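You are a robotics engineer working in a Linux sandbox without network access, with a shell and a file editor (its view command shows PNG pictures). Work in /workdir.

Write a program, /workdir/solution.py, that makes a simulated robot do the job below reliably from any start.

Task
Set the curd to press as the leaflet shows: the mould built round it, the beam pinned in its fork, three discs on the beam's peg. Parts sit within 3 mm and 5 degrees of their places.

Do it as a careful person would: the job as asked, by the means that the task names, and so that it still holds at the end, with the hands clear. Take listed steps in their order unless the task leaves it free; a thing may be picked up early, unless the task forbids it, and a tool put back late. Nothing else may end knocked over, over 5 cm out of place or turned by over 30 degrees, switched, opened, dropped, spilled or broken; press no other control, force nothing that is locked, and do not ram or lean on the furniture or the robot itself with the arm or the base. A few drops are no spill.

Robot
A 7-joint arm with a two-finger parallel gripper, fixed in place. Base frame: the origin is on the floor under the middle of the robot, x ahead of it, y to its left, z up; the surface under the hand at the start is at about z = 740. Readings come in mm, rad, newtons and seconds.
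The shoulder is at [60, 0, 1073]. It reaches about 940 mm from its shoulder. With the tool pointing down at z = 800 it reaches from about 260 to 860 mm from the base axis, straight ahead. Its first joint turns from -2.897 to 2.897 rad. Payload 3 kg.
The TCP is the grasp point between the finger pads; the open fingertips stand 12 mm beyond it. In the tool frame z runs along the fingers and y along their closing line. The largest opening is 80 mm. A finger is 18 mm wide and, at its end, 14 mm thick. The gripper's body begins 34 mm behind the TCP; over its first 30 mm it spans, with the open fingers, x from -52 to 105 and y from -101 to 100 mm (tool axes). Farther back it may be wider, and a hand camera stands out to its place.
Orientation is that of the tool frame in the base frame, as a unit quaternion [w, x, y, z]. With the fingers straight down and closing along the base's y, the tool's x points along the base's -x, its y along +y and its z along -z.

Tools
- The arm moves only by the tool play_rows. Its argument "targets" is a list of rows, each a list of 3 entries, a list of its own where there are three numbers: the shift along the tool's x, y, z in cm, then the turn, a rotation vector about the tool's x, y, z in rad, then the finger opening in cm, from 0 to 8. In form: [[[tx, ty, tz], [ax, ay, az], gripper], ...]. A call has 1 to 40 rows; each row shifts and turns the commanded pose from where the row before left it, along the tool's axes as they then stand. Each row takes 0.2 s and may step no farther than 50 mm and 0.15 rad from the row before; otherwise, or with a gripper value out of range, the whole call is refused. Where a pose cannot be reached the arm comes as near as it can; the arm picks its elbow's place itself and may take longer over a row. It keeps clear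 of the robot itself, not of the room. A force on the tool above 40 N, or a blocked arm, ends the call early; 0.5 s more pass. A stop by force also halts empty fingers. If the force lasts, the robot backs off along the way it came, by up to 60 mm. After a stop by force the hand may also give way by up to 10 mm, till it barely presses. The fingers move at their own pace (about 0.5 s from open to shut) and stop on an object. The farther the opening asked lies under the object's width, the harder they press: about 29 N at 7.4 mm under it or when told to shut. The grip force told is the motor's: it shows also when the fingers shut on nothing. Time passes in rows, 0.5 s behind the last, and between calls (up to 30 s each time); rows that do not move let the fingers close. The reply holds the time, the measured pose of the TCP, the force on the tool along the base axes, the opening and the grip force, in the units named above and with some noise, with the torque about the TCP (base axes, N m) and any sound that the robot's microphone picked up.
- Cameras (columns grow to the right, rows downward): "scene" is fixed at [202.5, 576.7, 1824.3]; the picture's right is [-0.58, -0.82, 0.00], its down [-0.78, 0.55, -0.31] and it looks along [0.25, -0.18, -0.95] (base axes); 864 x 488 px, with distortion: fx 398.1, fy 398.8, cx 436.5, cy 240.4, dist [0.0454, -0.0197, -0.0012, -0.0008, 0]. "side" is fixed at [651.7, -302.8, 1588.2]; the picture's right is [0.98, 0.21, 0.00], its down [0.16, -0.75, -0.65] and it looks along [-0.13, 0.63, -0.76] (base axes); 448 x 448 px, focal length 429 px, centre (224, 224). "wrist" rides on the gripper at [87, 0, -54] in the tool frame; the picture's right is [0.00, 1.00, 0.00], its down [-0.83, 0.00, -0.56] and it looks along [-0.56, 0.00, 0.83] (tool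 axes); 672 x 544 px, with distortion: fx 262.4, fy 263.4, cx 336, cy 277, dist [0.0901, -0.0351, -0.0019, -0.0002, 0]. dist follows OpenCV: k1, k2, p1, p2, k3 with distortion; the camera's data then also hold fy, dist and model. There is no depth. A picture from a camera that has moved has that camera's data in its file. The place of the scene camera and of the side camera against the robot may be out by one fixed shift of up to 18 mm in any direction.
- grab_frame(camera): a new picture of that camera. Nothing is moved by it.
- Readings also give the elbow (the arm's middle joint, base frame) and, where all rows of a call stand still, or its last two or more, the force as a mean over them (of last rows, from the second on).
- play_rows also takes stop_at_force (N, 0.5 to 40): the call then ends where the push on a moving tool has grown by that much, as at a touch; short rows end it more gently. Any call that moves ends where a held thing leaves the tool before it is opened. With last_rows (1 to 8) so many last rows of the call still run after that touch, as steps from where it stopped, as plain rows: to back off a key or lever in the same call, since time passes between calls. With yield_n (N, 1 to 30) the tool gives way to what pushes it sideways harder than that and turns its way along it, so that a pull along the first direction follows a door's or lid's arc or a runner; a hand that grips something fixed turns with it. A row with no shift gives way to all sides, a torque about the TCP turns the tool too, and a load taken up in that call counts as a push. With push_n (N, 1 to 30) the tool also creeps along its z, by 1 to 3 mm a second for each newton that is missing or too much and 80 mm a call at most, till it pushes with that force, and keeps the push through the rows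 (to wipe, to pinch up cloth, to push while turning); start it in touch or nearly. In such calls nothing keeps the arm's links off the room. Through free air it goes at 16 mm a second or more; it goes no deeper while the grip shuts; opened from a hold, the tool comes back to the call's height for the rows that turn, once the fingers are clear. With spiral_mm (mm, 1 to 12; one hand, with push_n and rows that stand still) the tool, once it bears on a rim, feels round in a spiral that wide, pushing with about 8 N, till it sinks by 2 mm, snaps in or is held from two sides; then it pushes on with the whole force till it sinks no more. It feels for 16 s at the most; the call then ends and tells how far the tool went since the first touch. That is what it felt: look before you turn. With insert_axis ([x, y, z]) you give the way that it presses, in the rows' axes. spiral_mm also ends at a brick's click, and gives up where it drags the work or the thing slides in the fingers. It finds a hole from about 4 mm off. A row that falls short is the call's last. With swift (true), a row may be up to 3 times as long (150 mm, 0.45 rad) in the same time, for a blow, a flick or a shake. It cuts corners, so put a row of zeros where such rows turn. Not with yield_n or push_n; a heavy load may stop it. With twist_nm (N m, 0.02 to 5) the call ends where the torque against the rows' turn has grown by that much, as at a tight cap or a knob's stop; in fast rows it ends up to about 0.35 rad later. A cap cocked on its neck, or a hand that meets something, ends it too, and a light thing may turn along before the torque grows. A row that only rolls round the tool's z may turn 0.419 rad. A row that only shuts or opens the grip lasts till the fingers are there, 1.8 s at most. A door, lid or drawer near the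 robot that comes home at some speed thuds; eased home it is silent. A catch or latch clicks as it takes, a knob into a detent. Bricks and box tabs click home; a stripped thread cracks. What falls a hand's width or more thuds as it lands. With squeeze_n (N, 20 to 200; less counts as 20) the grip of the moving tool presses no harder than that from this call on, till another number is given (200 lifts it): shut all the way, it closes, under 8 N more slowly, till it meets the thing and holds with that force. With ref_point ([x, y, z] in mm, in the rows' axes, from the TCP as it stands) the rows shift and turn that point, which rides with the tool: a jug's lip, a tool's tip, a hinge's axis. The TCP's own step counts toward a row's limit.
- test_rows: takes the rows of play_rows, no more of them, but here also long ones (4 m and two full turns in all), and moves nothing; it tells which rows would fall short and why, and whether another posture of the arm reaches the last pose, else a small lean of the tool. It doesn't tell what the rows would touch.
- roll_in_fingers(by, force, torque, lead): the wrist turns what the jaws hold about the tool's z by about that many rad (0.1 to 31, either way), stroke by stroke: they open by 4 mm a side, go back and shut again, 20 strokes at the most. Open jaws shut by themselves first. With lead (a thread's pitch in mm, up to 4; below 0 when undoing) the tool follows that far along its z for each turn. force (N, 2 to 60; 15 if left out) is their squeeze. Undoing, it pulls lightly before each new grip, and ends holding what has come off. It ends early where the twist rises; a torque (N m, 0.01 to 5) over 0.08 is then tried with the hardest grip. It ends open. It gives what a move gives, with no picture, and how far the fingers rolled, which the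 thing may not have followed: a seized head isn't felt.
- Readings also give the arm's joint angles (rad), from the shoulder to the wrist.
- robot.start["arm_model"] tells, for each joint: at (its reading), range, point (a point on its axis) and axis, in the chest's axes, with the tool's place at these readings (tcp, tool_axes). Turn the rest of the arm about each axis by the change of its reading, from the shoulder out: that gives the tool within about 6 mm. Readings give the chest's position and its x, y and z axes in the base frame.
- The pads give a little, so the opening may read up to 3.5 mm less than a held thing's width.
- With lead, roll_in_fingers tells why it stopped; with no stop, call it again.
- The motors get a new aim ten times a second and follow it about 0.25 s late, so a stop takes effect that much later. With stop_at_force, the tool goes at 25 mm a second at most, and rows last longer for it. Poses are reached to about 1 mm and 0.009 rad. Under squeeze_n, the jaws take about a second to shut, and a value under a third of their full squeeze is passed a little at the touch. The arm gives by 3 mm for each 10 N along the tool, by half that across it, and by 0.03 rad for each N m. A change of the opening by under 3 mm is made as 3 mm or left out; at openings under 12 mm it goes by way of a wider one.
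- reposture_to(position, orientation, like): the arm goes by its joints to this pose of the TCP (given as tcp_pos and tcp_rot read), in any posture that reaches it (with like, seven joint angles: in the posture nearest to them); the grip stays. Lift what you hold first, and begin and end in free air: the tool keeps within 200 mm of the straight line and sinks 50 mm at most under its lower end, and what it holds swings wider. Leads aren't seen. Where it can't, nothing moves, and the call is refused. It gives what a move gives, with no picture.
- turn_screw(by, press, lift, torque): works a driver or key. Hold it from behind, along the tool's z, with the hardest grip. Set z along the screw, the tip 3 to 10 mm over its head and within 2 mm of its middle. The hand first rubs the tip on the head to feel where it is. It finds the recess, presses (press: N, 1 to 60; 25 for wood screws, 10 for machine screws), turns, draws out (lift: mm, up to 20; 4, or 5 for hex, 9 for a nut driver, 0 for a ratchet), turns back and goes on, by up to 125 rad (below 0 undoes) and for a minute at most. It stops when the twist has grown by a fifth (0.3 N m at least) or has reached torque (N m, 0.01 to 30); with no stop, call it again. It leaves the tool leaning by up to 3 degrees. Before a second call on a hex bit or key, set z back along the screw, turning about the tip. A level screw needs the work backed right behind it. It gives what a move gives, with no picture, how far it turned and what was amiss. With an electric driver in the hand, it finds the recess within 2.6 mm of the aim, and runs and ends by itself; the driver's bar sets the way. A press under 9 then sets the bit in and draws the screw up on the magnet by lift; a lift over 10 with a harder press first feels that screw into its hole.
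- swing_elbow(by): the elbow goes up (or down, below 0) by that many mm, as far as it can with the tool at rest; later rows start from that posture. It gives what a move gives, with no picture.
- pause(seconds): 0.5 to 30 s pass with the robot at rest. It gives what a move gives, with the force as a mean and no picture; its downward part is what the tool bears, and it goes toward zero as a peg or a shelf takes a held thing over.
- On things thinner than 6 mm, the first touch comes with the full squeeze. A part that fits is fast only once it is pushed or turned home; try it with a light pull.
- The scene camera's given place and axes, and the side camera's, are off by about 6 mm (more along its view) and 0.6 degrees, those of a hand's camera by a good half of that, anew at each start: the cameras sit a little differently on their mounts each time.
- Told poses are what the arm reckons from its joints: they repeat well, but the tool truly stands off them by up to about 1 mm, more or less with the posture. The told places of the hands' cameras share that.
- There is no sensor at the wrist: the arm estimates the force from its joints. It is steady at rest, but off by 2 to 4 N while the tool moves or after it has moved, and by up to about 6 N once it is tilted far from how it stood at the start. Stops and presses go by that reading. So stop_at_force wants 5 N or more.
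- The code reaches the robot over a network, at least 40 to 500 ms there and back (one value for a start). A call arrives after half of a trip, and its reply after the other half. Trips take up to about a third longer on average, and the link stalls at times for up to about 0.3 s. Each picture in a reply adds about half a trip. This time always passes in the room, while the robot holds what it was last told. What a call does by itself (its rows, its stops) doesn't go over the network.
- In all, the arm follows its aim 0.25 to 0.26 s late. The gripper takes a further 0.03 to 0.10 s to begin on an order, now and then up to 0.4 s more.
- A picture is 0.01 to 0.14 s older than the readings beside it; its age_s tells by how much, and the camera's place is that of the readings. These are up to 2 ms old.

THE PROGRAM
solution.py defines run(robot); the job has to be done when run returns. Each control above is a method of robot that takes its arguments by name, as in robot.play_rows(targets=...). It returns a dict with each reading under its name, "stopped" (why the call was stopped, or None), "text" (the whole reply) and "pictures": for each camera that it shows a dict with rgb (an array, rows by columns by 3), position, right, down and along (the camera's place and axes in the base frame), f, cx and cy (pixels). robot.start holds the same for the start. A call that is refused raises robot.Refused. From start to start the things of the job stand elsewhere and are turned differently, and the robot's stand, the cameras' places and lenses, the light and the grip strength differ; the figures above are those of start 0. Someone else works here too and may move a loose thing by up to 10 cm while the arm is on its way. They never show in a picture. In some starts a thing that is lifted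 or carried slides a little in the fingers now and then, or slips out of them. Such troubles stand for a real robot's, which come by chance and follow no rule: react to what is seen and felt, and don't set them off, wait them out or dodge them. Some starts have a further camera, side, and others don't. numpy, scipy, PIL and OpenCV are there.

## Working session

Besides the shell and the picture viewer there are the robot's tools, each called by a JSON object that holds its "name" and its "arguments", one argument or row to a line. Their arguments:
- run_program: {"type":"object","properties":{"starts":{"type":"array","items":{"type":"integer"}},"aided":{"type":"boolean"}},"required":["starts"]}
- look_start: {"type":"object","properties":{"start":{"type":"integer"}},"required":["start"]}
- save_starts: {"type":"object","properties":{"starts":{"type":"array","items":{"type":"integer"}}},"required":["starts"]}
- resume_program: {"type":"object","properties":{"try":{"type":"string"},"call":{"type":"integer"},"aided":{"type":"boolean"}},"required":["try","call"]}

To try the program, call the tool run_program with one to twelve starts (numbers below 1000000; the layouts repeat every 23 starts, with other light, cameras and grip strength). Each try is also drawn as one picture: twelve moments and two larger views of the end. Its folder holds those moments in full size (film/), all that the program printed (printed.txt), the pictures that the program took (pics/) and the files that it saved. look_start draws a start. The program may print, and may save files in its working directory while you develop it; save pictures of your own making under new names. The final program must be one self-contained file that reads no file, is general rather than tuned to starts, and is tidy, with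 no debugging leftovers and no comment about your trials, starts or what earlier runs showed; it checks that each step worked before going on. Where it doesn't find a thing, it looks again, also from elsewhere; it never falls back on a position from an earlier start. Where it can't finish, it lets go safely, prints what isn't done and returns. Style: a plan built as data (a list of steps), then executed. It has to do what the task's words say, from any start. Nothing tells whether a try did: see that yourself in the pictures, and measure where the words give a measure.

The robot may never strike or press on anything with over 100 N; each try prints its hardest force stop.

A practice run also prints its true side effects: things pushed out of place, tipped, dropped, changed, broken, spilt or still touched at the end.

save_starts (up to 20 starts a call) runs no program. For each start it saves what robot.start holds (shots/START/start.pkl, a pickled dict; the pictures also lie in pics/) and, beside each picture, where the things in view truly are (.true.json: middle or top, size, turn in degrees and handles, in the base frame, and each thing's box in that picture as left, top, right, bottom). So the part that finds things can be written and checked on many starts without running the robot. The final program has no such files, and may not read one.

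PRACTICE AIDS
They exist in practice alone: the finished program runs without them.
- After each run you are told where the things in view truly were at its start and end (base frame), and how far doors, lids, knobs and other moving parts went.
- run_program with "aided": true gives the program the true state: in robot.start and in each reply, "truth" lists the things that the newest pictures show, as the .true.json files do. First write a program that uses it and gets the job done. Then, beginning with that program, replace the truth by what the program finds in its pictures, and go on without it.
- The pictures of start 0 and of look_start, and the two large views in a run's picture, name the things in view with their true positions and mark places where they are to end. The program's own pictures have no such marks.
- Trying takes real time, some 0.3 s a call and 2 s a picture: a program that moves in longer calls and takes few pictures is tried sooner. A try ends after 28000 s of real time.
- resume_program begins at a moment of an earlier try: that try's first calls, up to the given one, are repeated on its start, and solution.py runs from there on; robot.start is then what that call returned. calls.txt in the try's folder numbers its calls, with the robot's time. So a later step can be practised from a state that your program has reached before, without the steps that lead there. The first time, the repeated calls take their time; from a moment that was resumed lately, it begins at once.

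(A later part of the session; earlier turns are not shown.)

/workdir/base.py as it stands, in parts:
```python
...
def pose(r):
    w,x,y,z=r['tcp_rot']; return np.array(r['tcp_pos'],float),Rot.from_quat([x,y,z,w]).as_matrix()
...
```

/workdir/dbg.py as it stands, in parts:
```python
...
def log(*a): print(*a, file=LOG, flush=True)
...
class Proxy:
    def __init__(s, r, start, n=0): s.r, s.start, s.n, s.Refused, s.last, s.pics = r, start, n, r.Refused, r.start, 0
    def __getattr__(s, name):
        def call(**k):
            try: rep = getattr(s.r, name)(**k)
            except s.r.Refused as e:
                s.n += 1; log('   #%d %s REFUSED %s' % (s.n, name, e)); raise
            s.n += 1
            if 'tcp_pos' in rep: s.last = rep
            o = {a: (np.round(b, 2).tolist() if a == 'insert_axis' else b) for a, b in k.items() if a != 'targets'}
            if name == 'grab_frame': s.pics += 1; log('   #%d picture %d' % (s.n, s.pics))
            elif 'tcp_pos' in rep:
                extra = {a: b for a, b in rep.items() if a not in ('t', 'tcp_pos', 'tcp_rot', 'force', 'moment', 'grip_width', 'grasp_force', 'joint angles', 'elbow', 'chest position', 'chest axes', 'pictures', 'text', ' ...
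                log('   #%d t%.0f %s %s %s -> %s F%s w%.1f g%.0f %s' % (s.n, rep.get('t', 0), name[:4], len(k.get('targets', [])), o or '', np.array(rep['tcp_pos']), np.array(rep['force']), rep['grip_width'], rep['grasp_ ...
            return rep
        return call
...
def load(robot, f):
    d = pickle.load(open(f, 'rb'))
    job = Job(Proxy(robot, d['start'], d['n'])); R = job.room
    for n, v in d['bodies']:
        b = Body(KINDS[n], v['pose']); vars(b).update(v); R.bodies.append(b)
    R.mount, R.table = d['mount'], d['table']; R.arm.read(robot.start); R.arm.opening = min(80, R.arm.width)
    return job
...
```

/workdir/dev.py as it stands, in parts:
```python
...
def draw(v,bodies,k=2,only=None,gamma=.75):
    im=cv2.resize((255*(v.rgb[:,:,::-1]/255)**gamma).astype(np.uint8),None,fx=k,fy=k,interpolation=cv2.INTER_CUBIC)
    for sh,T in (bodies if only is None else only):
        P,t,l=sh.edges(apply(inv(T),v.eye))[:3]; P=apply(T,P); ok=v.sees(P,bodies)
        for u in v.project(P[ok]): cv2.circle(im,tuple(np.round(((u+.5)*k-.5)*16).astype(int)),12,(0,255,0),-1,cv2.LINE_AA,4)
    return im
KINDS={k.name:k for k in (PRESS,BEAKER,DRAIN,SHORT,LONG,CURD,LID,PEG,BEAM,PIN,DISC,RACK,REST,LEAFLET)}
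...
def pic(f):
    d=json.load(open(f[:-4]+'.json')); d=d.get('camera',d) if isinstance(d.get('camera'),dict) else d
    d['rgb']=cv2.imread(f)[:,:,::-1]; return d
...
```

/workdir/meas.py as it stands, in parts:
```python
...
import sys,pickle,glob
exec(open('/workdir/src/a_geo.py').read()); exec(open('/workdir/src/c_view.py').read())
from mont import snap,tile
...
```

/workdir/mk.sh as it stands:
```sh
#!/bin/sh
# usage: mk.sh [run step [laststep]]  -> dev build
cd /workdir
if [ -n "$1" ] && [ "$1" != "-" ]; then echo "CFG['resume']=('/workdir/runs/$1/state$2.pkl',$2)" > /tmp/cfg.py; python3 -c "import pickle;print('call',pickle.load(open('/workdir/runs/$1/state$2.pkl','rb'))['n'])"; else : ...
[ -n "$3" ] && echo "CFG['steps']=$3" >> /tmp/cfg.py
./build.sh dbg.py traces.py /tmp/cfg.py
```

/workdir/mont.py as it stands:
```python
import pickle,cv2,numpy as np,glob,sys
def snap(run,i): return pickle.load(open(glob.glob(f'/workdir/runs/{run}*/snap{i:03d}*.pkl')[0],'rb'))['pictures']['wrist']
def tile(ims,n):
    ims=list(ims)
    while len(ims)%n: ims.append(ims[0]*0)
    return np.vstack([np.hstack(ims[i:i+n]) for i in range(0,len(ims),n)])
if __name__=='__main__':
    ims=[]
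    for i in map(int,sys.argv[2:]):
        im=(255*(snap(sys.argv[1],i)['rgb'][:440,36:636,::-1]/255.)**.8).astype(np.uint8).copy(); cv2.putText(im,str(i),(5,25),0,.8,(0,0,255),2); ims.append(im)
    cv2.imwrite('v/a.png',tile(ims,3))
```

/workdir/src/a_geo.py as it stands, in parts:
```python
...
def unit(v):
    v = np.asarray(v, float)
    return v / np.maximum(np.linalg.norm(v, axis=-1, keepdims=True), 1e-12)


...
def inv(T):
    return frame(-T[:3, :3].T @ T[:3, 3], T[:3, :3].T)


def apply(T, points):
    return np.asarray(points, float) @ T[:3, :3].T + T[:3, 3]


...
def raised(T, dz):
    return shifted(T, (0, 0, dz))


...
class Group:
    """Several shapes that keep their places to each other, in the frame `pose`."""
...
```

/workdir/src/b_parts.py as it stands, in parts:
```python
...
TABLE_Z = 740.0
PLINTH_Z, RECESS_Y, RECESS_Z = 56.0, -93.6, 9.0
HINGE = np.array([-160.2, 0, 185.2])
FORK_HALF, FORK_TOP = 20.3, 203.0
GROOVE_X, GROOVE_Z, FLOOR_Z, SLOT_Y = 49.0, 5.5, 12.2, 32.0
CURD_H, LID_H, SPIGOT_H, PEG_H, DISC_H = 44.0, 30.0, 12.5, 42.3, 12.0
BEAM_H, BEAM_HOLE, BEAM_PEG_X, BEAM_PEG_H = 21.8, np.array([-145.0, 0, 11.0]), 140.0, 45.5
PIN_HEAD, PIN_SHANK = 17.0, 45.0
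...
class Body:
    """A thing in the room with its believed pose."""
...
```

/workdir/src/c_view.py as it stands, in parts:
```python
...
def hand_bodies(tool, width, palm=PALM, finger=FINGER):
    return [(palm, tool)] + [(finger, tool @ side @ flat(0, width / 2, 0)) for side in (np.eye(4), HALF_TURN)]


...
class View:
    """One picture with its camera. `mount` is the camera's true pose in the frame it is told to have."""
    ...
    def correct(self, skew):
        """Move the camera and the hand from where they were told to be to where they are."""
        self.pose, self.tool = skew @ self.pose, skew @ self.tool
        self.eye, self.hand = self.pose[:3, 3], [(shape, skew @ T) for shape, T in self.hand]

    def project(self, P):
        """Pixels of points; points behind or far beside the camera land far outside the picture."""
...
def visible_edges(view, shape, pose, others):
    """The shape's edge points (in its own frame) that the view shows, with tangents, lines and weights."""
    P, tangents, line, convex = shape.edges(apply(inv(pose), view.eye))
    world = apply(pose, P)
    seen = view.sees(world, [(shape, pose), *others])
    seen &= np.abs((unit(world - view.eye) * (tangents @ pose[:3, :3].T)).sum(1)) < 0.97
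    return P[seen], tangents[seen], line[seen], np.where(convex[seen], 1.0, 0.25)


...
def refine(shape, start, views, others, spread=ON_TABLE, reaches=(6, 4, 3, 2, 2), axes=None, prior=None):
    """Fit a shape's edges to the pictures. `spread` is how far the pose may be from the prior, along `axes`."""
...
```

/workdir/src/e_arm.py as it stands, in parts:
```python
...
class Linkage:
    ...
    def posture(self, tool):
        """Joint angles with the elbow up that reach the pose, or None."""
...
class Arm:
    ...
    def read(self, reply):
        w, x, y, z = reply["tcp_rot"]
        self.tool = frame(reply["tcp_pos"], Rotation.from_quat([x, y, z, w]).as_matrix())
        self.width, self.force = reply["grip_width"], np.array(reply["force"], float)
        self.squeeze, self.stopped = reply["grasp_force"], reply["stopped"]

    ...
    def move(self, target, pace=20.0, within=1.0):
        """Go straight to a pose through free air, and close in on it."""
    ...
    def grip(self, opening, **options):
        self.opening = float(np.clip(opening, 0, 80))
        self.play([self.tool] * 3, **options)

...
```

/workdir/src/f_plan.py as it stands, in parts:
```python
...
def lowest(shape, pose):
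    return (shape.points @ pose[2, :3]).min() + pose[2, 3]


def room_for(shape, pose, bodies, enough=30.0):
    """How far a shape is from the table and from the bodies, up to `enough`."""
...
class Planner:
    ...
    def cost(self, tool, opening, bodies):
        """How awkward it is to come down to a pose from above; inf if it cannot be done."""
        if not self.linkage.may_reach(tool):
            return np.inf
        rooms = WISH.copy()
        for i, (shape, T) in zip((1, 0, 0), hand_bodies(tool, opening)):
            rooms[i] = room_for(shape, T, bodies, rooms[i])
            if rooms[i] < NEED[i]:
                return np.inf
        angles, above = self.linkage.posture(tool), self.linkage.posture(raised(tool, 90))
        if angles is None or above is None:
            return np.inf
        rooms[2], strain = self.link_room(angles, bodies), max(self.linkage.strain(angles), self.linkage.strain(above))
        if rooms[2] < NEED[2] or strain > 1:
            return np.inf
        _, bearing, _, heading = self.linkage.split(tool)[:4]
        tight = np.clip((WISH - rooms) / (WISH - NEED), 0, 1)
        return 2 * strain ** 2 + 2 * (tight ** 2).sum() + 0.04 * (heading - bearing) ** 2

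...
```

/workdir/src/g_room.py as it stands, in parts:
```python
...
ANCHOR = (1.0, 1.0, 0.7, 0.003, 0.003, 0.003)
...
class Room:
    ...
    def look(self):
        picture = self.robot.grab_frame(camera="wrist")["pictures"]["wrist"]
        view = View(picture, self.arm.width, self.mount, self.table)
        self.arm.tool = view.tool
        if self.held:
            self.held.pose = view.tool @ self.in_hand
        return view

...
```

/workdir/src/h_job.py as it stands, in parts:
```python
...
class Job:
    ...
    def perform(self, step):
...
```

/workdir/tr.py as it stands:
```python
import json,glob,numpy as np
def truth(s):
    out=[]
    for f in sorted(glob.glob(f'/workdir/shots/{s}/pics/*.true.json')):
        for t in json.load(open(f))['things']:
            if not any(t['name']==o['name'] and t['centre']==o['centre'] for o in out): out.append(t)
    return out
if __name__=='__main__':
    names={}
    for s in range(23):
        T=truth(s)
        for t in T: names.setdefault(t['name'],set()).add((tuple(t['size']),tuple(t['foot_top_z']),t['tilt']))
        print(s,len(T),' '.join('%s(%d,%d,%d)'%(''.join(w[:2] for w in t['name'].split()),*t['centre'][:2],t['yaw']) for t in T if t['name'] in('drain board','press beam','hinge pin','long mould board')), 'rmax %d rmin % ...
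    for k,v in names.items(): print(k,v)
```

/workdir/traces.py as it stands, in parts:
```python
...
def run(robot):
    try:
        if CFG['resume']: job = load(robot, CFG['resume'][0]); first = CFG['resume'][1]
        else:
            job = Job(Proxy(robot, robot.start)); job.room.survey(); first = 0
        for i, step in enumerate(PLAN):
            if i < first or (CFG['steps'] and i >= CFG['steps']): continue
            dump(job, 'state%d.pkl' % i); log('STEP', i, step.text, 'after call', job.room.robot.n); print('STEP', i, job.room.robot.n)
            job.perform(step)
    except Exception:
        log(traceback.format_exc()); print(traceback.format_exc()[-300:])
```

```bash
cd /workdir && awk '/^STEP 9/,/^STEP 12/' runs/014_start1/log.txt | cut -c1-250 | grep -v '^ >' | awk '/check_hand/{p=1} /<inspect/{p=0; print} p' | head -70; ls runs/014_start1/pics | wc -l
```

```text
 check_hand 0.97 change (0.0 0.1 -0.2 | 0.0 -0.1 0.0) skew@tool (0.2 -0.3 -0.3 | 0.1 -0.0 0.0)
   #355 t700 play 2  -> [517.7 232.1 967.5] F[-0.1  0.8 -1.1] w16.1 g40 {"joints allow a turn about the tool's z of": [1.571, -4.712]}
   #356 t702 play 2  -> [518.3 230.8 967. ] F[-0.5  0.6 -0.8] w16.1 g40 {"joints allow a turn about the tool's z of": [1.571, -4.712]}
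   #357 picture 72
 check_hand 0.98 change (-0.0 0.0 0.1 | 0.0 0.0 -0.0) skew@tool (0.5 -0.2 -0.4 | 0.1 0.1 0.1)
   #358 t704 play 4 {'stop_at_force': 6.0} -> [518.2 230.9 963.7] F[-2.2 -0.4  1.5] w16.1 g40 {"joints allow a turn about the tool's z of": [1.571, -4.712]}
   #359 t711 play 34 {'stop_at_force': 6.0} -> [518.6 230.5 929.5] F[0.2 0.6 2.9] w16.1 g40 {"joints allow a turn about the tool's z of": [1.571, -4.712]}
 <pass_gate gate 30.0 stop -2.0 left (0.1 -0.1 -2.2 | 0.1 0.0 -0.1)
   #360 t713 play 3  -> [518.4 230.5 928.7] F[-1.2 -0.5  1.2] w28.1 g0 {'mean force': [-0.62, -0.16, 1.54], "joints allow a turn about the tool's z of": [1.571, -4.712]}
   #361 t715 play 9  -> [518.9 230.3 974. ] F[-2.2  0.7  1.6] w28.1 g0 {"joints allow a turn about the tool's z of": [1.571, -4.712]}
   #362 t717 play 3  -> [518.9 230.2 973.9] F[-2.2  0.5  1.6] w80.0 g0 {'mean force': [-2.25, 0.46, 1.53], "joints allow a turn about the tool's z of": [1.571, -4.712]}
   #363 picture 73
   #364 t724 play 31  -> [ 521.7  230.9 1033.1] F[ 0.1 -2.7  0.1] w80.0 g0 {'mean force': [0.08, -2.31, 0.27], "joints allow a turn about the tool's z of": [3.316, -2.793]}
   #365 t725 play 2  -> [ 522.8  229.1 1031.7] F[-2.  -0.8  0. ] w80.0 g0 {"joints allow a turn about the tool's z of": [3.316, -2.793]}
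   #366 picture 74
 <inspect score 0.95 off (-1.2 -0.1 -2.0 | 0.2 -0.2 -0.2) inB [-16.4 -0.1 172.2 yaw -0.2 tilt 0.3]
 check_hand 0.91 change (-1.6 0.5 1.3 | 0.0 -0.1 -0.9) skew@tool (0.4 0.4 -0.1 | -0.1 0.1 0.0)
   #387 t763 play 2  -> [358.4 268.1 929.5] F[-0.5 -0.5  1. ] w17.6 g40 {"joints allow a turn about the tool's z of": [1.92, -4.363]}
   #388 t764 play 2  -> [359.9 266.7 930.9] F[-0.2 -0.6  0.5] w17.6 g40 {"joints allow a turn about the tool's z of": [1.92, -4.363]}
   #389 t765 play 2  -> [359.9 266.7 930.7] F[-2.2  0.1  0.5] w17.6 g40 {"joints allow a turn about the tool's z of": [1.92, -4.363]}
   #390 picture 78
 check_hand 0.88 change (-0.3 -0.1 0.2 | 0.0 -0.0 -0.1) skew@tool (0.4 0.0 0.2 | -0.0 0.1 0.1)
   #391 t768 play 5 {'stop_at_force': 12} -> [361.  270.7 930.1] F[-0.8 -0.4  1.4] w17.6 g40 {"joints allow a turn about the tool's z of": [1.92, -4.363]}
   #392 t776 play 40 {'stop_at_force': 12} -> [390.3 297.8 929.1] F[-2.8  0.1 -1.8] w17.6 g40 {"joints allow a turn about the tool's z of": [2.094, -4.363]}
   #393 t779 play 10 {'stop_at_force': 12} -> [396.5 304.  929.1] F[-7.  -4.8 -1.8] w17.6 g40 {"joints allow a turn about the tool's z of": [1.92, -4.363]}
 <pass_gate gate 45.0 stop -2.0 left (0.8 1.1 -1.3 | 0.1 0.1 0.3)
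   #394 t781 play 3  -> [396.5 304.  929.1] F[-2.8 -2.1  0.9] w29.5 g0 {'mean force': [-2.91, -2.17, 0.73], "joints allow a turn about the tool's z of": [1.92, -4.363]}
   #395 t783 play 9  -> [397.4 304.3 974.5] F[ 0.3 -0.8 -0.7] w29.5 g0 {"joints allow a turn about the tool's z of": [1.92, -4.363]}
   #396 t785 play 3  -> [397.4 304.3 974.5] F[ 0.3 -0.7 -0.7] w80.0 g0 {'mean force': [0.26, -0.72, -0.65], "joints allow a turn about the tool's z of": [1.92, -4.363]}
   #397 picture 79
   #398 t790 play 20  -> [ 413.7  330.2 1010.5] F[ 0.4 -1.5  0.2] w80.0 g0 {'mean force': [0.39, -1.39, 0.09], "joints allow a turn about the tool's z of": [3.316, -2.793]}
   #399 t791 play 2  -> [ 415.4  328.1 1011.1] F[ 0.6  0.2 -1.3] w80.0 g0 {"joints allow a turn about the tool's z of": [3.316, -2.793]}
   #400 picture 80
 <inspect score 0.86 off (-0.1 -1.1 -1.5 | 0.0 0.2 -0.2) inB [-160.3 -21.4 183.7 yaw -0.2 tilt 0.2]
 check_hand 0.89 change (-0.2 0.1 1.2 | 0.1 -4.3 0.1) skew@tool (0.8 1.4 -0.9 | -0.1 0.1 0.1)
   #417 t832 play 2  -> [ 621.7  126.8 1004.3] F[-2.2  3.1  0.9] w53.2 g40 {"joints allow a turn about the tool's z of": [2.793, -3.491]}
   #418 t833 play 2  -> [ 621.4  125.9 1005.2] F[-3.8  2.2 -0.8] w53.2 g40 {"joints allow a turn about the tool's z of": [2.793, -3.491]}
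   #419 picture 84
 check_hand 0.81 change (0.1 0.0 -0.1 | 0.0 1.0 0.0) skew@tool (0.7 1.3 -0.8 | -0.1 0.1 0.1)
   #420 t836 play 5 {'stop_at_force': 6.0} -> [ 621.5  126.8 1001.1] F[-4.5  2.3  0.2] w53.2 g40 {"joints allow a turn about the tool's z of": [2.793, -3.491]}
   #421 t844 play 40 {'stop_at_force': 6.0} -> [620.5 126.9 960.7] F[-3.   2.4  1.9] w53.2 g40 {"joints allow a turn about the tool's z of": [2.793, -3.491]}
   #422 t847 play 10 {'stop_at_force': 6.0} -> [621.8 127.1 951.7] F[-2.1  0.2  2.1] w53.2 g40 {"joints allow a turn about the tool's z of": [2.793, -3.491]}
 <pass_gate gate 45.5 stop -2.0 left (-0.2 1.0 -1.7 | 0.1 0.1 -0.3)
   #423 t848 play 3  -> [620.5 127.3 950.7] F[-1.4  1.4  2.3] w65.2 g0 {'mean force': [-1.63, 1.41, 2.11], "joints allow a turn about the tool's z of": [2.793, -3.491]}
   #424 t851 play 9  -> [620.3 126.1 995.9] F[-3.2  2.   1.2] w65.2 g0 {"joints allow a turn about the tool's z of": [2.793, -3.491]}
   #425 t852 play 3  -> [620.3 126.1 995.7] F[-3.2  1.9  1.2] w80.0 g0 {'mean force': [-3.22, 1.97, 1.22], "joints allow a turn about the tool's z of": [2.793, -3.491]}
   #426 picture 85
   #427 t858 play 24  -> [ 620.3  133.4 1025.9] F[-1.1  0.4  0.2] w80.0 g0 {'mean force': [-1.18, -0.07, 0.18], "joints allow a turn about the tool's z of": [4.189, -2.094]}
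   #428 t860 play 2  -> [ 620.1  132.1 1025.1] F[-0.3 -0.9 -1.8] w80.0 g0 {"joints allow a turn about the tool's z of": [4.189, -2.094]}
   #429 picture 86
 <inspect score 0.88 off (-0.3 0.3 -2.0 | 1.6 0.4 -0.2) inB [123.1 -0.8 192.5 yaw 59.5 tilt 1.6]
178
```

```bash
cd /workdir && ls runs/014_start1/pics | sed -n '1,10p;100,104p' && cat runs/014_start1/pics/050_wrist.json | head -c 700; cat >> dev.py <<'E'
def state(run,i):
    d=pickle.load(open(f'/workdir/runs/{run}/state{i}.pkl','rb')); B=[]
    for n,v in d['bodies']:
        b=Body(KINDS[n],v['pose']); vars(b).update(v); B.append(b)
    return B,d['mount'],d['table']
def rview(run,n,M,tab,width=80):
    return View(pic(sorted(glob.glob(f'/workdir/runs/{run}/pics/*wrist.png'))[n]),width,M,tab)
def anchored(v,B,without=()):
    press=B[0].pose; parts=[b for b in B if b.built and b not in without]
    seen=refine(Group(parts,press),press,[v],[b for b in B if b not in parts],ANCHOR,(4,3,2,2)); v.correct(press@inv(seen)); return v
def crop(im,v,P,half,k):
    c=((v.project(np.asarray(P,float))+.5)*k).astype(int); im=cv2.copyMakeBorder(im,half,half,half,half,cv2.BORDER_CONSTANT); return im[c[1]:c[1]+2*half,c[0]:c[0]+2*half]
E
cat > /tmp/a.py <<'E'
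from dev import *
run='014_start1'
B,M,tab=state(run,7)
ims=[]
for n in (55,56):
    v=anchored(rview(run,n,M,tab),B); c=apply(B[0].pose,(0,0,110))
    ims+= [crop(draw(v,B,3,only=[]),v,c,380,3),crop(draw(v,B,3),v,c,380,3)]
cv2.imwrite('v/a.png',np.vstack([np.hstack(ims[:2]),np.hstack(ims[2:])]))
E
export OMP_NUM_THREADS=1 OPENBLAS_NUM_THREADS=1; PYTHONPATH=. python3 /tmp/a.py
```

```text
000_scene.json
000_scene.png
000_side.json
000_side.png
000_wrist.json
000_wrist.png
005_wrist.json
005_wrist.png
009_wrist.json
009_wrist.png
253_wrist.png
256_wrist.json
256_wrist.png
268_wrist.json
268_wrist.pngcat: runs/014_start1/pics/050_wrist.json: No such file or directory
Traceback (most recent call last):
  File "/tmp/a.py", line 1, in <module>
    from dev import *
  File "/workdir/dev.py", line 2, in <module>
    for f in sorted(glob.glob('/workdir/src/[a-h]_*.py')): exec(compile(open(f).read(),f,'exec'))
                                                           ~~~~^^^^^^^^^^^^^^^^^^^^^^^^^^^^^^^^^^
  File "/workdir/src/a_geo.py", line 1, in <module>
    import cv2
ModuleNotFoundError: No module named 'cv2'
```

View /workdir/v/a.png

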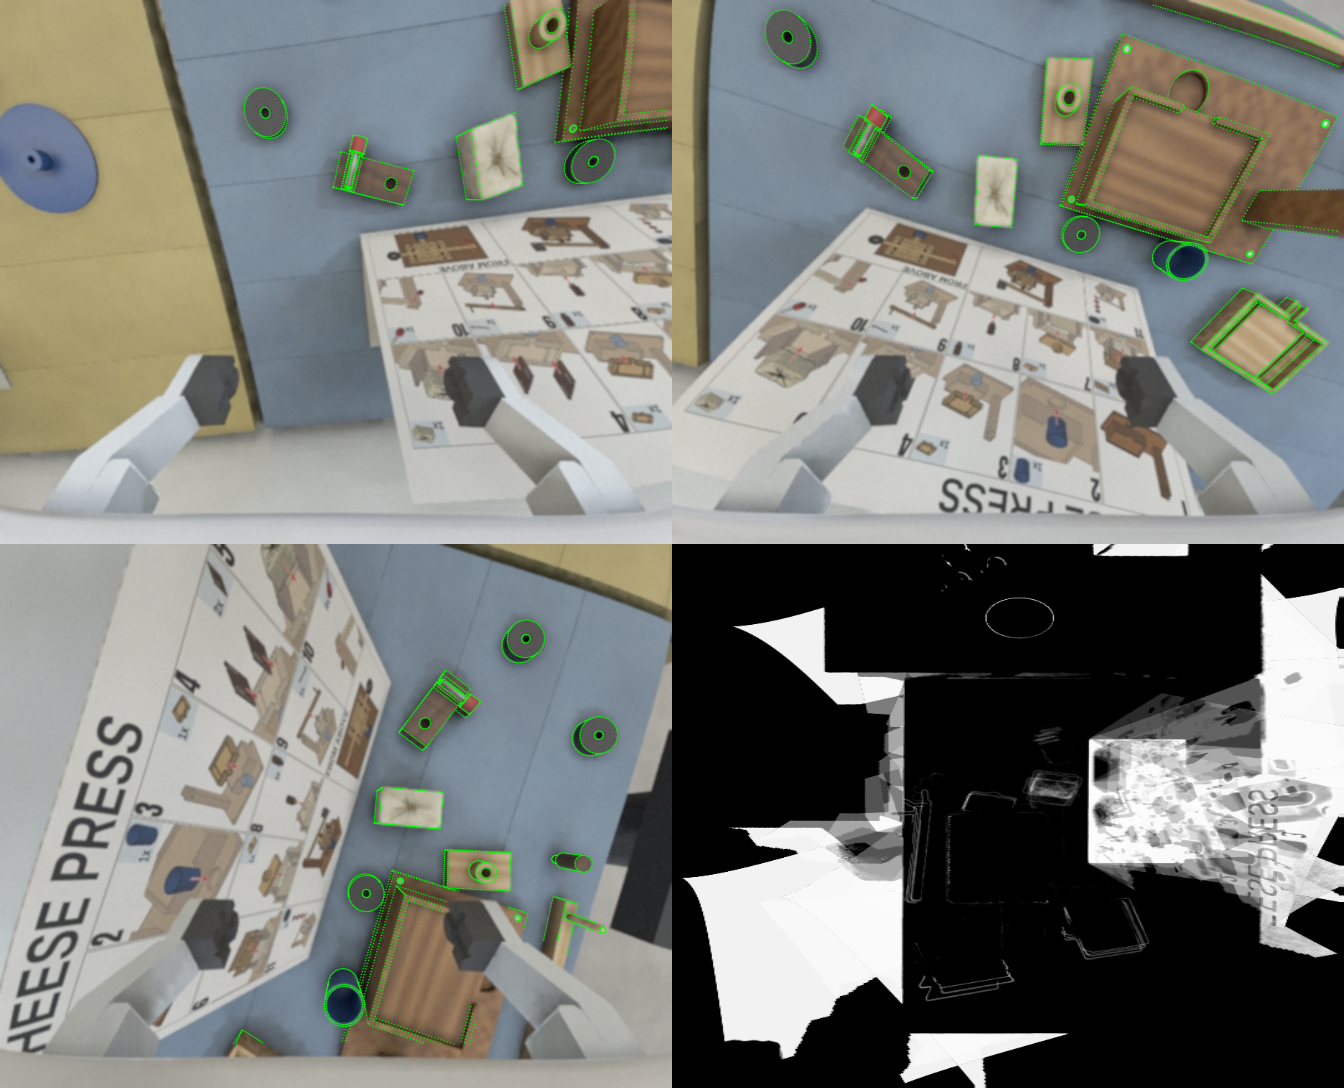

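```bash
cd /workdir && ls runs/014_start1/pics/*wrist.png | sed 's/.*\///;s/_wrist.png//' | tr '\n' ' ' | cut -c1-400; echo; grep picture runs/014_start1/log.txt | awk '{print $1}' | tr '\n' ' ' | cut -c1-400
cat > py <<'E'
#!/bin/sh
export OMP_NUM_THREADS=1 OPENBLAS_NUM_THREADS=1 PYTHONPATH=/workdir:$PYTHONPATH
cd /workdir; exec python3 "$@"
E
chmod +x py; ./py /tmp/a.py
```

```text
000 005 009 012 016 020 024 028 031 035 039 043 047 051 055 060 063 075 078 085 089 094 097 110 114 121 124 129 132 144 147 158 161 167 170 181 184 195 199 203 206 217 220 229 233 237 240 253 256 268 271 275 278 289 293 304 307 313 318 329 334 342 345 350 353 364 367 374 377 381 385 397 400 406 410 415 419 430 435 442 445 450 453 462 465 473 476 

#4 #7 #10 #13 #16 #19 #22 #25 #28 #31 #34 #37 #40 #43 #47 #50 #59 #62 #68 #71 #75 #78 #89 #93 #99 #102 #106 #109 #120 #122 #132 #135 #140 #143 #153 #156 #166 #169 #173 #176 #186 #189 #197 #200 #204 #207 #219 #222 #232 #235 #239 #242 #252 #256 #266 #269 #274 #279 #290 #294 #302 #305 #309 #312 #323 #326 #332 #335 #339 #343 #354 #357 #363 #366 #371 #375 #386 #390 #397 #400 #404 #407 #416 #419 #426 #4
```

View /workdir/v/a.png

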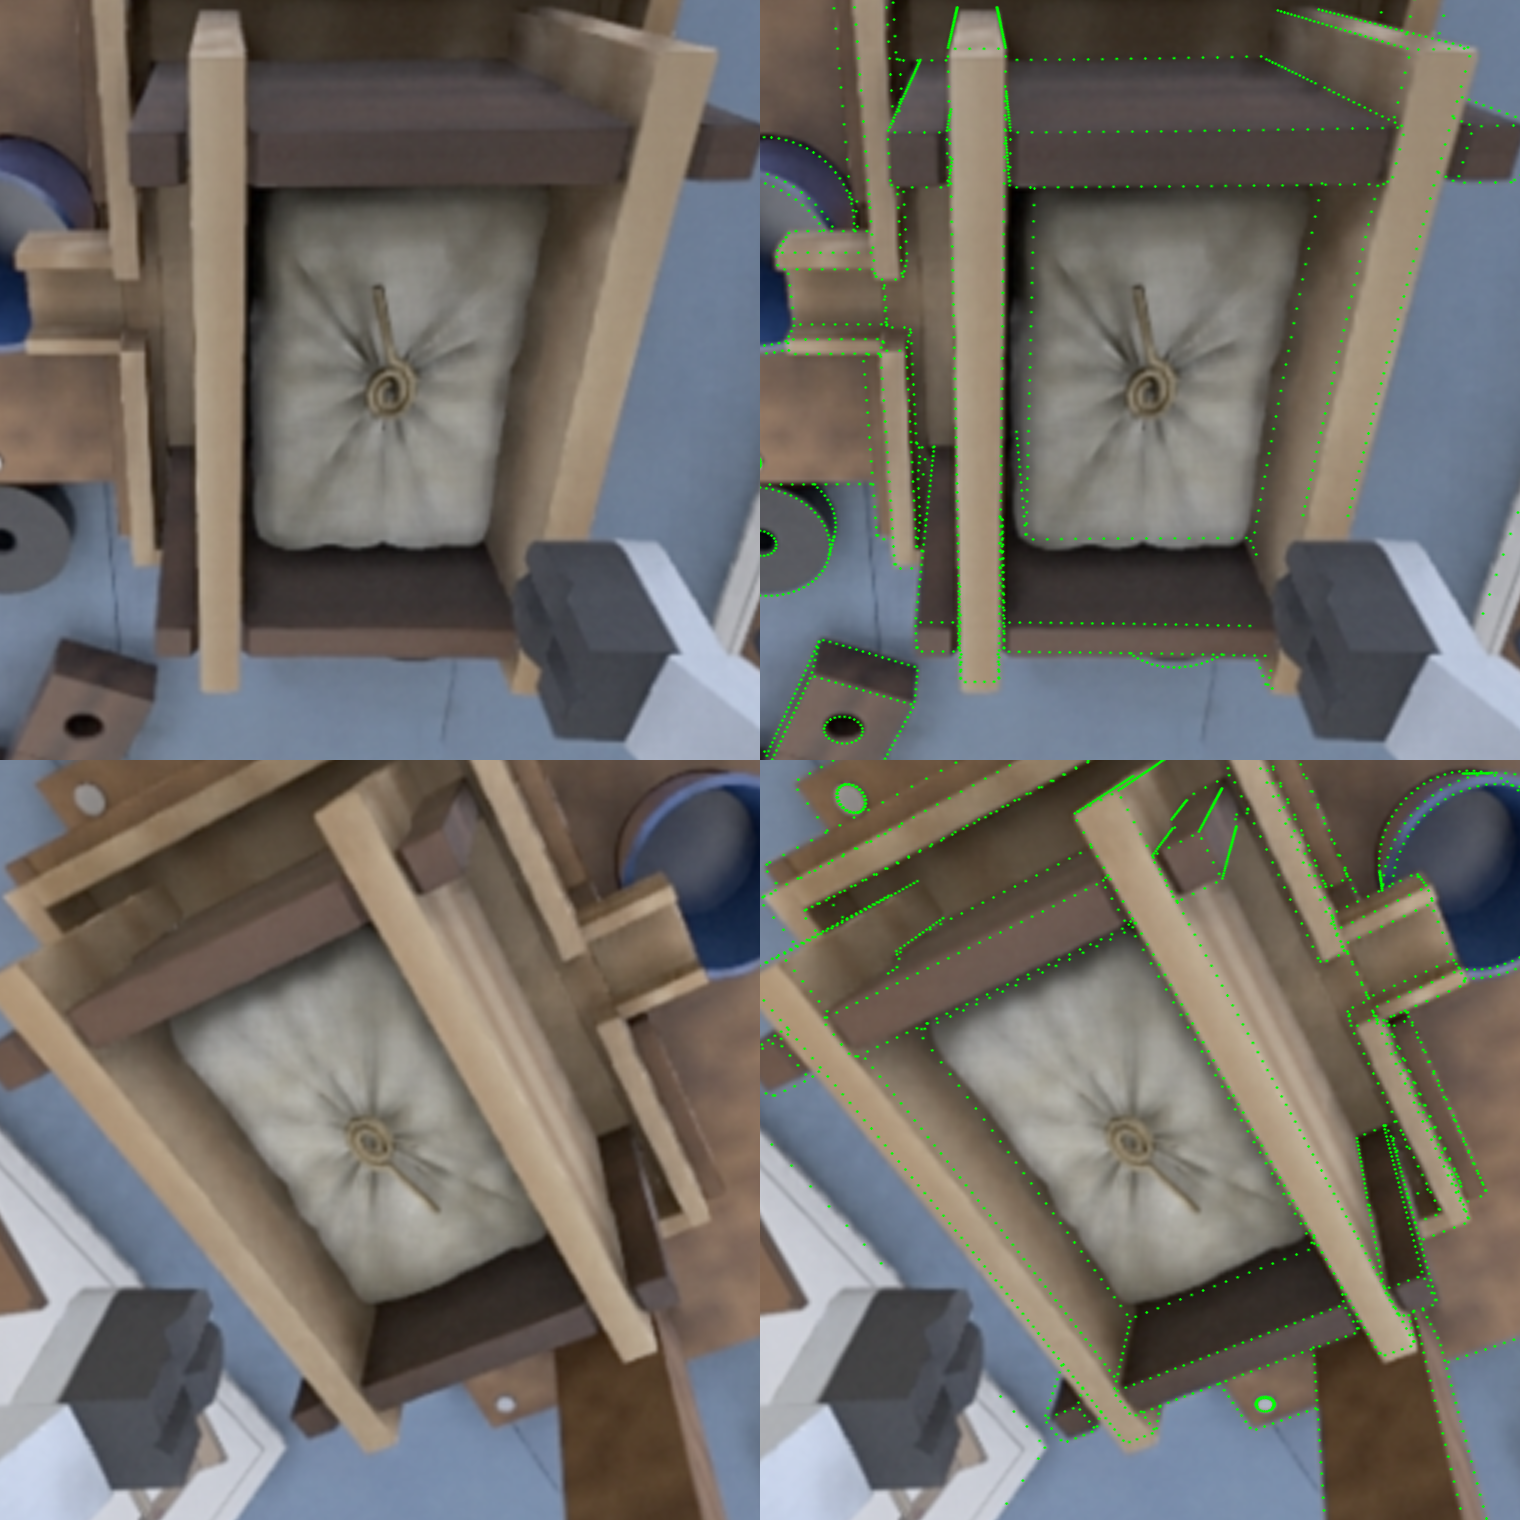

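```bash
cd /workdir && cat > /tmp/a.py <<'E'
from dev import *
run='014_start1'
B,M,tab=state(run,11)
ims=[]
for n,c,w in ((72,(-160,0,185),16),(78,(-160,-30,185),17.6),(79,(-160,0,185),80),(80,(-160,0,185),80),(84,(125,0,230),53),(85,(125,0,210),80)):
    v=rview(run,n,M,tab,w); c=apply(B[0].pose,c)
    ims+= [crop(draw(v,B,2,only=[B[0]]),v,c,240,2)]
cv2.imwrite('v/a.png',np.vstack([np.hstack(ims[:3]),np.hstack(ims[3:])]))
E
./py /tmp/a.py
```

```text
Traceback (most recent call last):
  File "/tmp/a.py", line 8, in <module>
    cv2.imwrite('v/a.png',np.vstack([np.hstack(ims[:3]),np.hstack(ims[3:])]))
                                     ~~~~~~~~~^^^^^^^^^
ValueError: all the input array dimensions except for the concatenation axis must match exactly, but along dimension 0, the array at index 0 has size 0 and the array at index 1 has size 480
```

View /workdir/v/a.png

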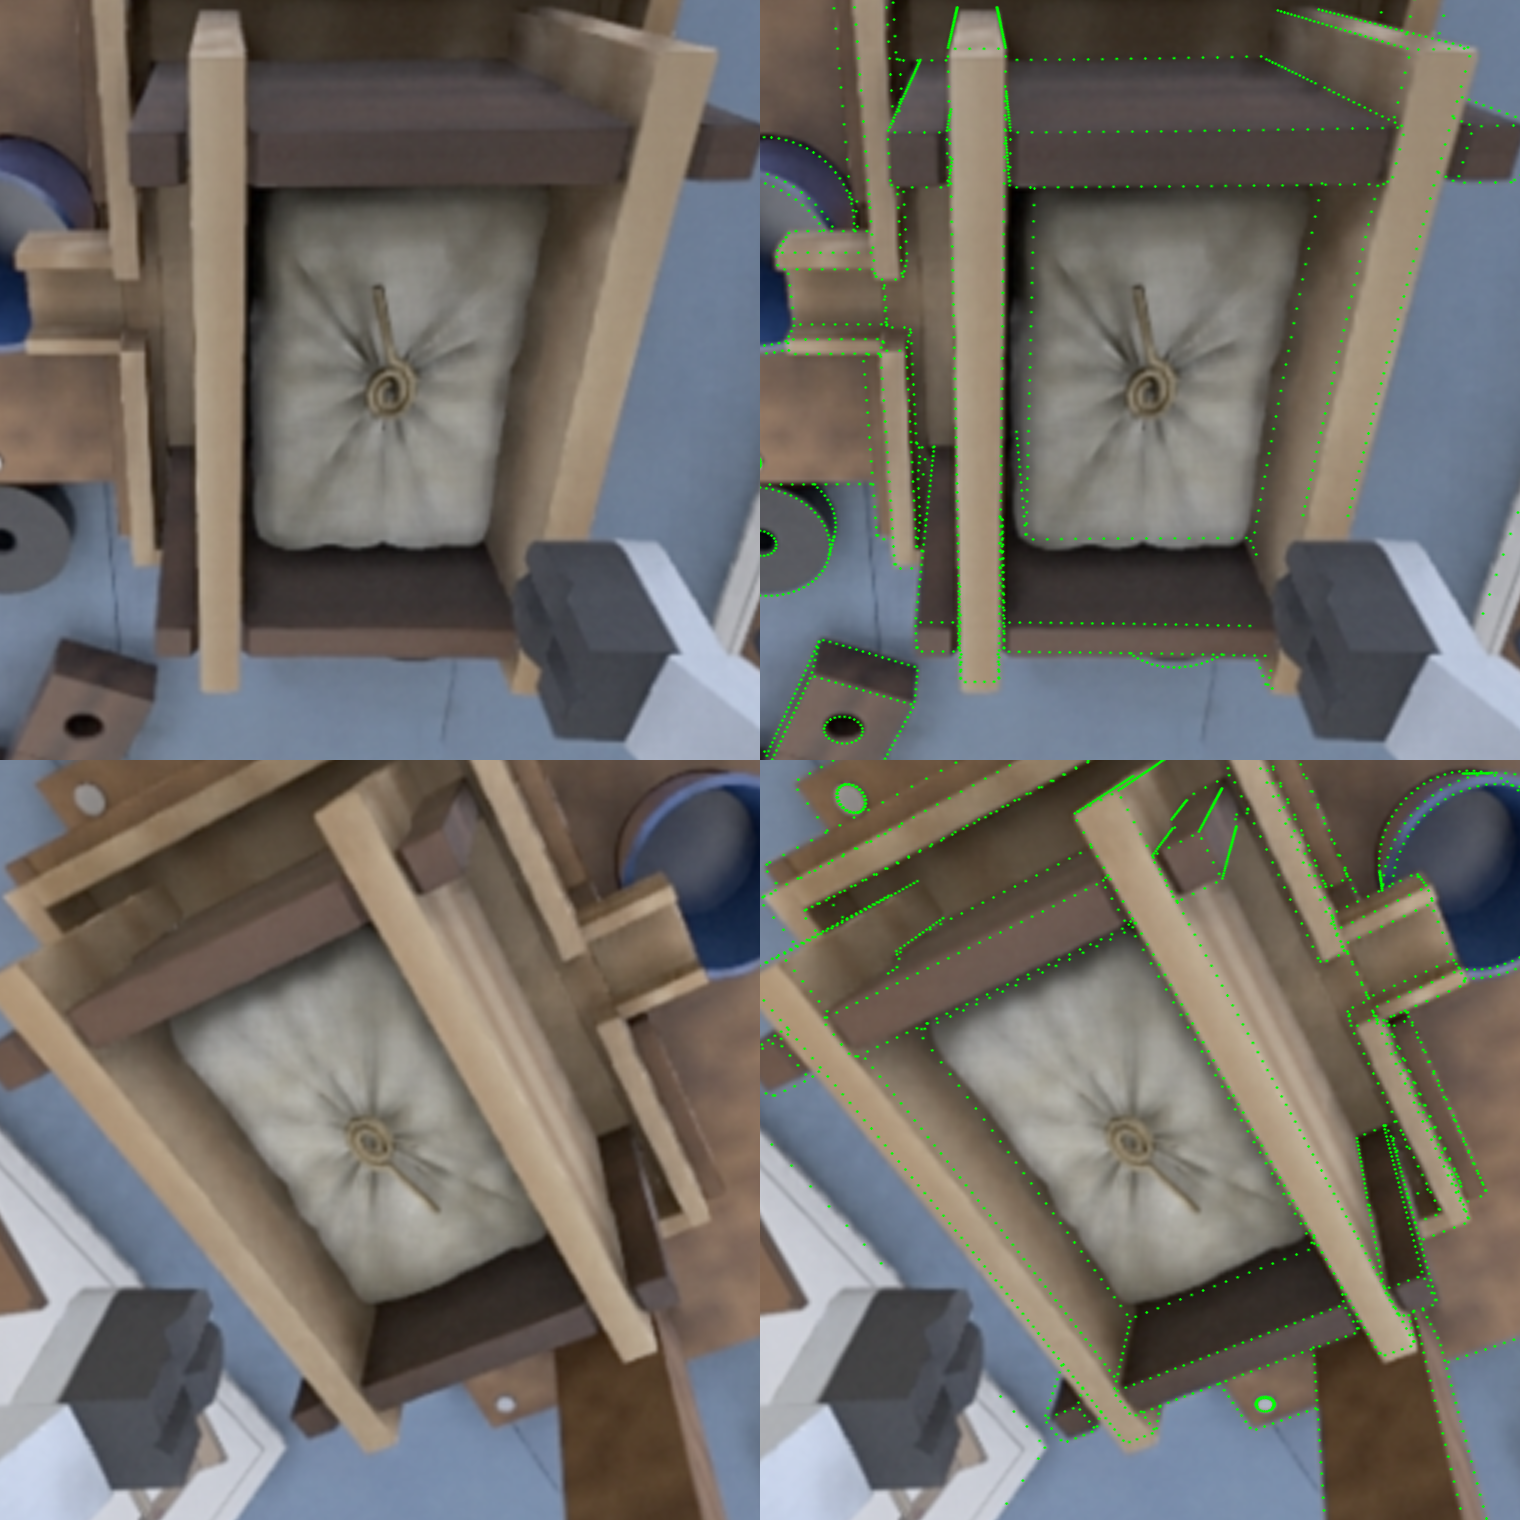

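```bash
cd /workdir && cat > /tmp/a.py <<'E'
from dev import *
run='014_start1'
B,M,tab=state(run,11)
ims=[]
for n,w in ((72,16),(78,17.6),(79,80),(84,53)):
    v=rview(run,n,M,tab,w)
    ims+= [draw(v,B,1,only=[B[0]])]
cv2.imwrite('v/a.png',np.vstack([np.hstack(ims[:2]),np.hstack(ims[2:])]))
E
rm v/a.png; ./py /tmp/a.py
```

```text
(no output)
```

View /workdir/v/a.png

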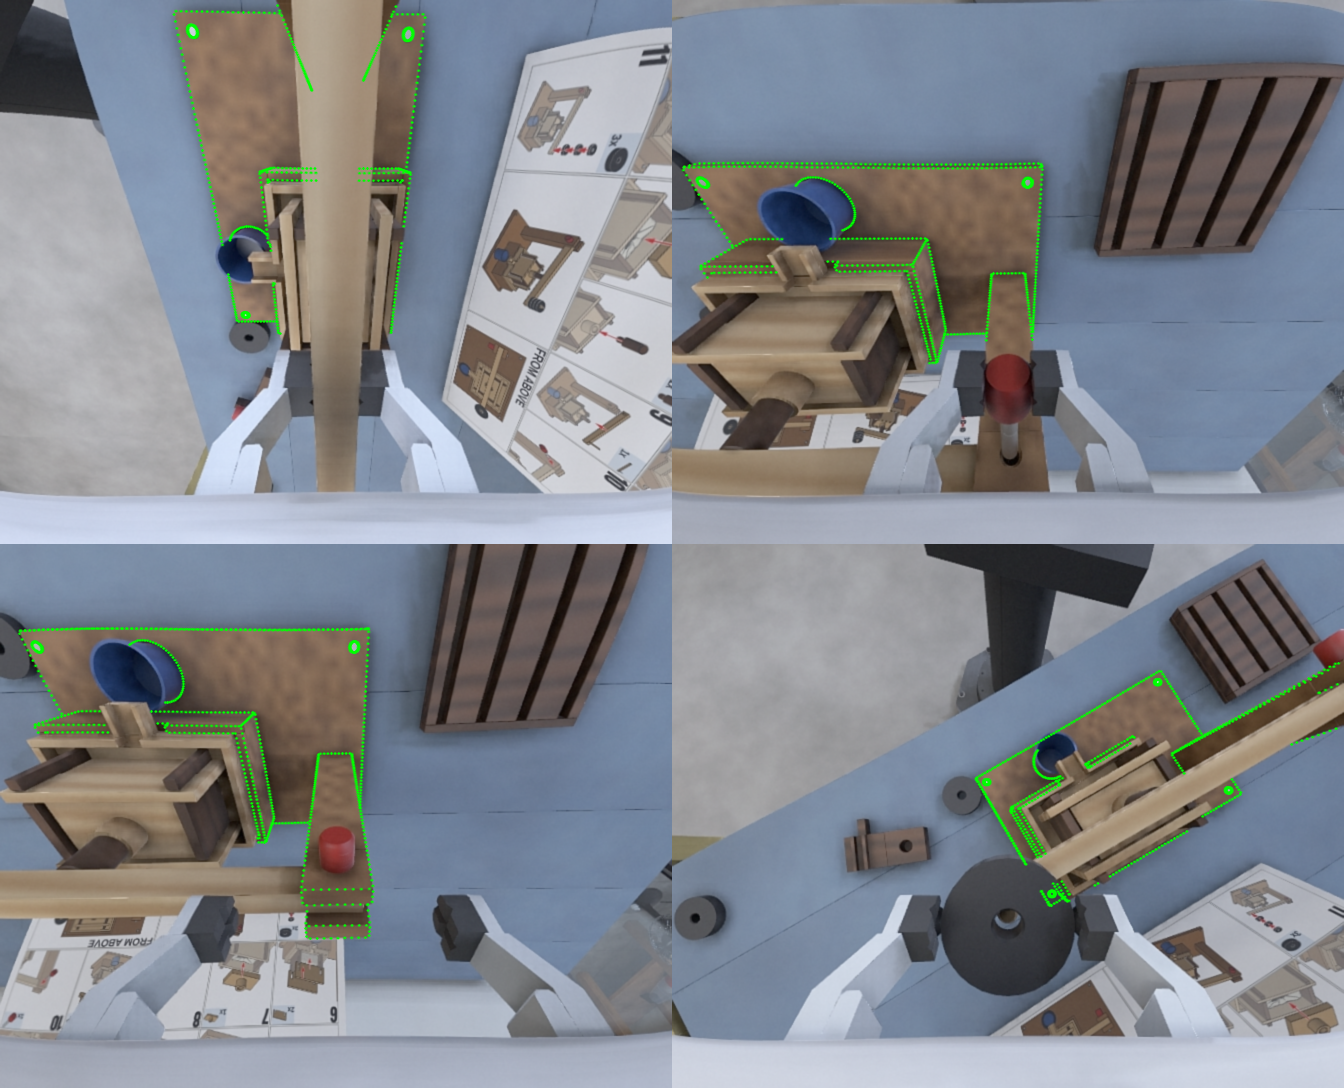

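```bash
cd /workdir && python3 - <<'E'
import re
s=open('src/b_parts.py').read()
s=s.replace("56.0, -93.6, 9.0","56.0, -93.6, 6.0").replace("[-160.2, 0, 185.2]","[-160.2, 0, 184.3]").replace("49.0, 5.5, 12.2, 32.0","49.0, 5.5, 12.4, 32.0").replace("BEAM_HOLE, BEAM_PEG_X, BEAM_PEG_H = 21.8, np.array([-145.0, 0, 11.0])","BEAM_HOLE, BEAM_PEG_X, BEAM_PEG_H = 21.8, np.array([-145.0, 0, 11.5])")
open('src/b_parts.py','w').write(s)
s=open('src/c_view.py').read()
s=s.replace('''    seen &= np.abs((unit(world - view.eye) * (tangents @ pose[:3, :3].T)).sum(1)) < 0.97
    return P[seen], tangents[seen], line[seen], np.where(convex[seen], 1.0, 0.25)''','''    across = 1 - (unit(world - view.eye) * (tangents @ pose[:3, :3].T)).sum(1) ** 2
    seen &= across > 0.06
    return P[seen], tangents[seen], line[seen], np.where(convex, 1.0, 0.25)[seen] * np.minimum(1.5 * across[seen], 1)''')
open('src/c_view.py','w').write(s)
s=open('src/f_plan.py').read()
s=s.replace('''        angles, above = self.linkage.posture(tool)''','''        roofs = [body for body in bodies if lowest(*body) > tool[2, 3] + 40]
        if roofs and any(room_for(shape, raised(T, dz), roofs) < 8 for dz in range(30, 240, 30)
                         for shape, T in hand_bodies(tool, 80)):
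            return np.inf
        angles, above = self.linkage.posture(tool)''')
open('src/f_plan.py','w').write(s)
s=open('dbg.py').read()
s=s.replace("'pictures', 'text', 'truth')","'pictures', 'text', 'truth', 'mean force', \"joints allow a turn about the tool's z of\")")
s=s.replace("log('   #%d picture %d' % (s.n, s.pics))","log('   #%d picture %d' % (s.n, s.pics)); s.watch(rep)")
s=s.replace("    def __getattr__(s, name):","""    seen = []
    def watch(s, rep):
        T = rep.get('truth') or []
        for t in T['things'] if isinstance(T, dict) else T:
            key = (t['name'], t['centre'], t['yaw'], t['tilt'])
            if not any(k[0] == key[0] and np.abs(np.subtract(k[1], key[1])).max() < 1.5 for k in s.seen):
                s.seen.append(key)
                if s.n > 50: log('    TRUTH', *key)
    def __getattr__(s, name):""")
s=s.replace("extra or ''))","str(extra).replace('the commanded pose', 'cp').replace('the force on the tool', 'F')[:330] if extra else ''))")
open('dbg.py','w').write(s)
s=open('traces.py').read()
s=s.replace('''            job.perform(step)
    except Exception:
        log(traceback.format_exc()); print(traceback.format_exc()[-300:])''','''            job.perform(step)
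    except Exception:
        log(traceback.format_exc()); print(traceback.format_exc()[-300:])
        R = job.room
        try:
            R.robot.pause(seconds=1); R.look(); R.robot.grab_frame(camera='scene'); R.arm.grip(80); R.arm.move(raised(R.arm.tool, 100)); R.look()
        except Exception: pass''').replace("; print('STEP', i, job.room.robot.n)","")
open('traces.py','w').write(s)
E
./mk.sh
```

```text
1433 solution.py
```

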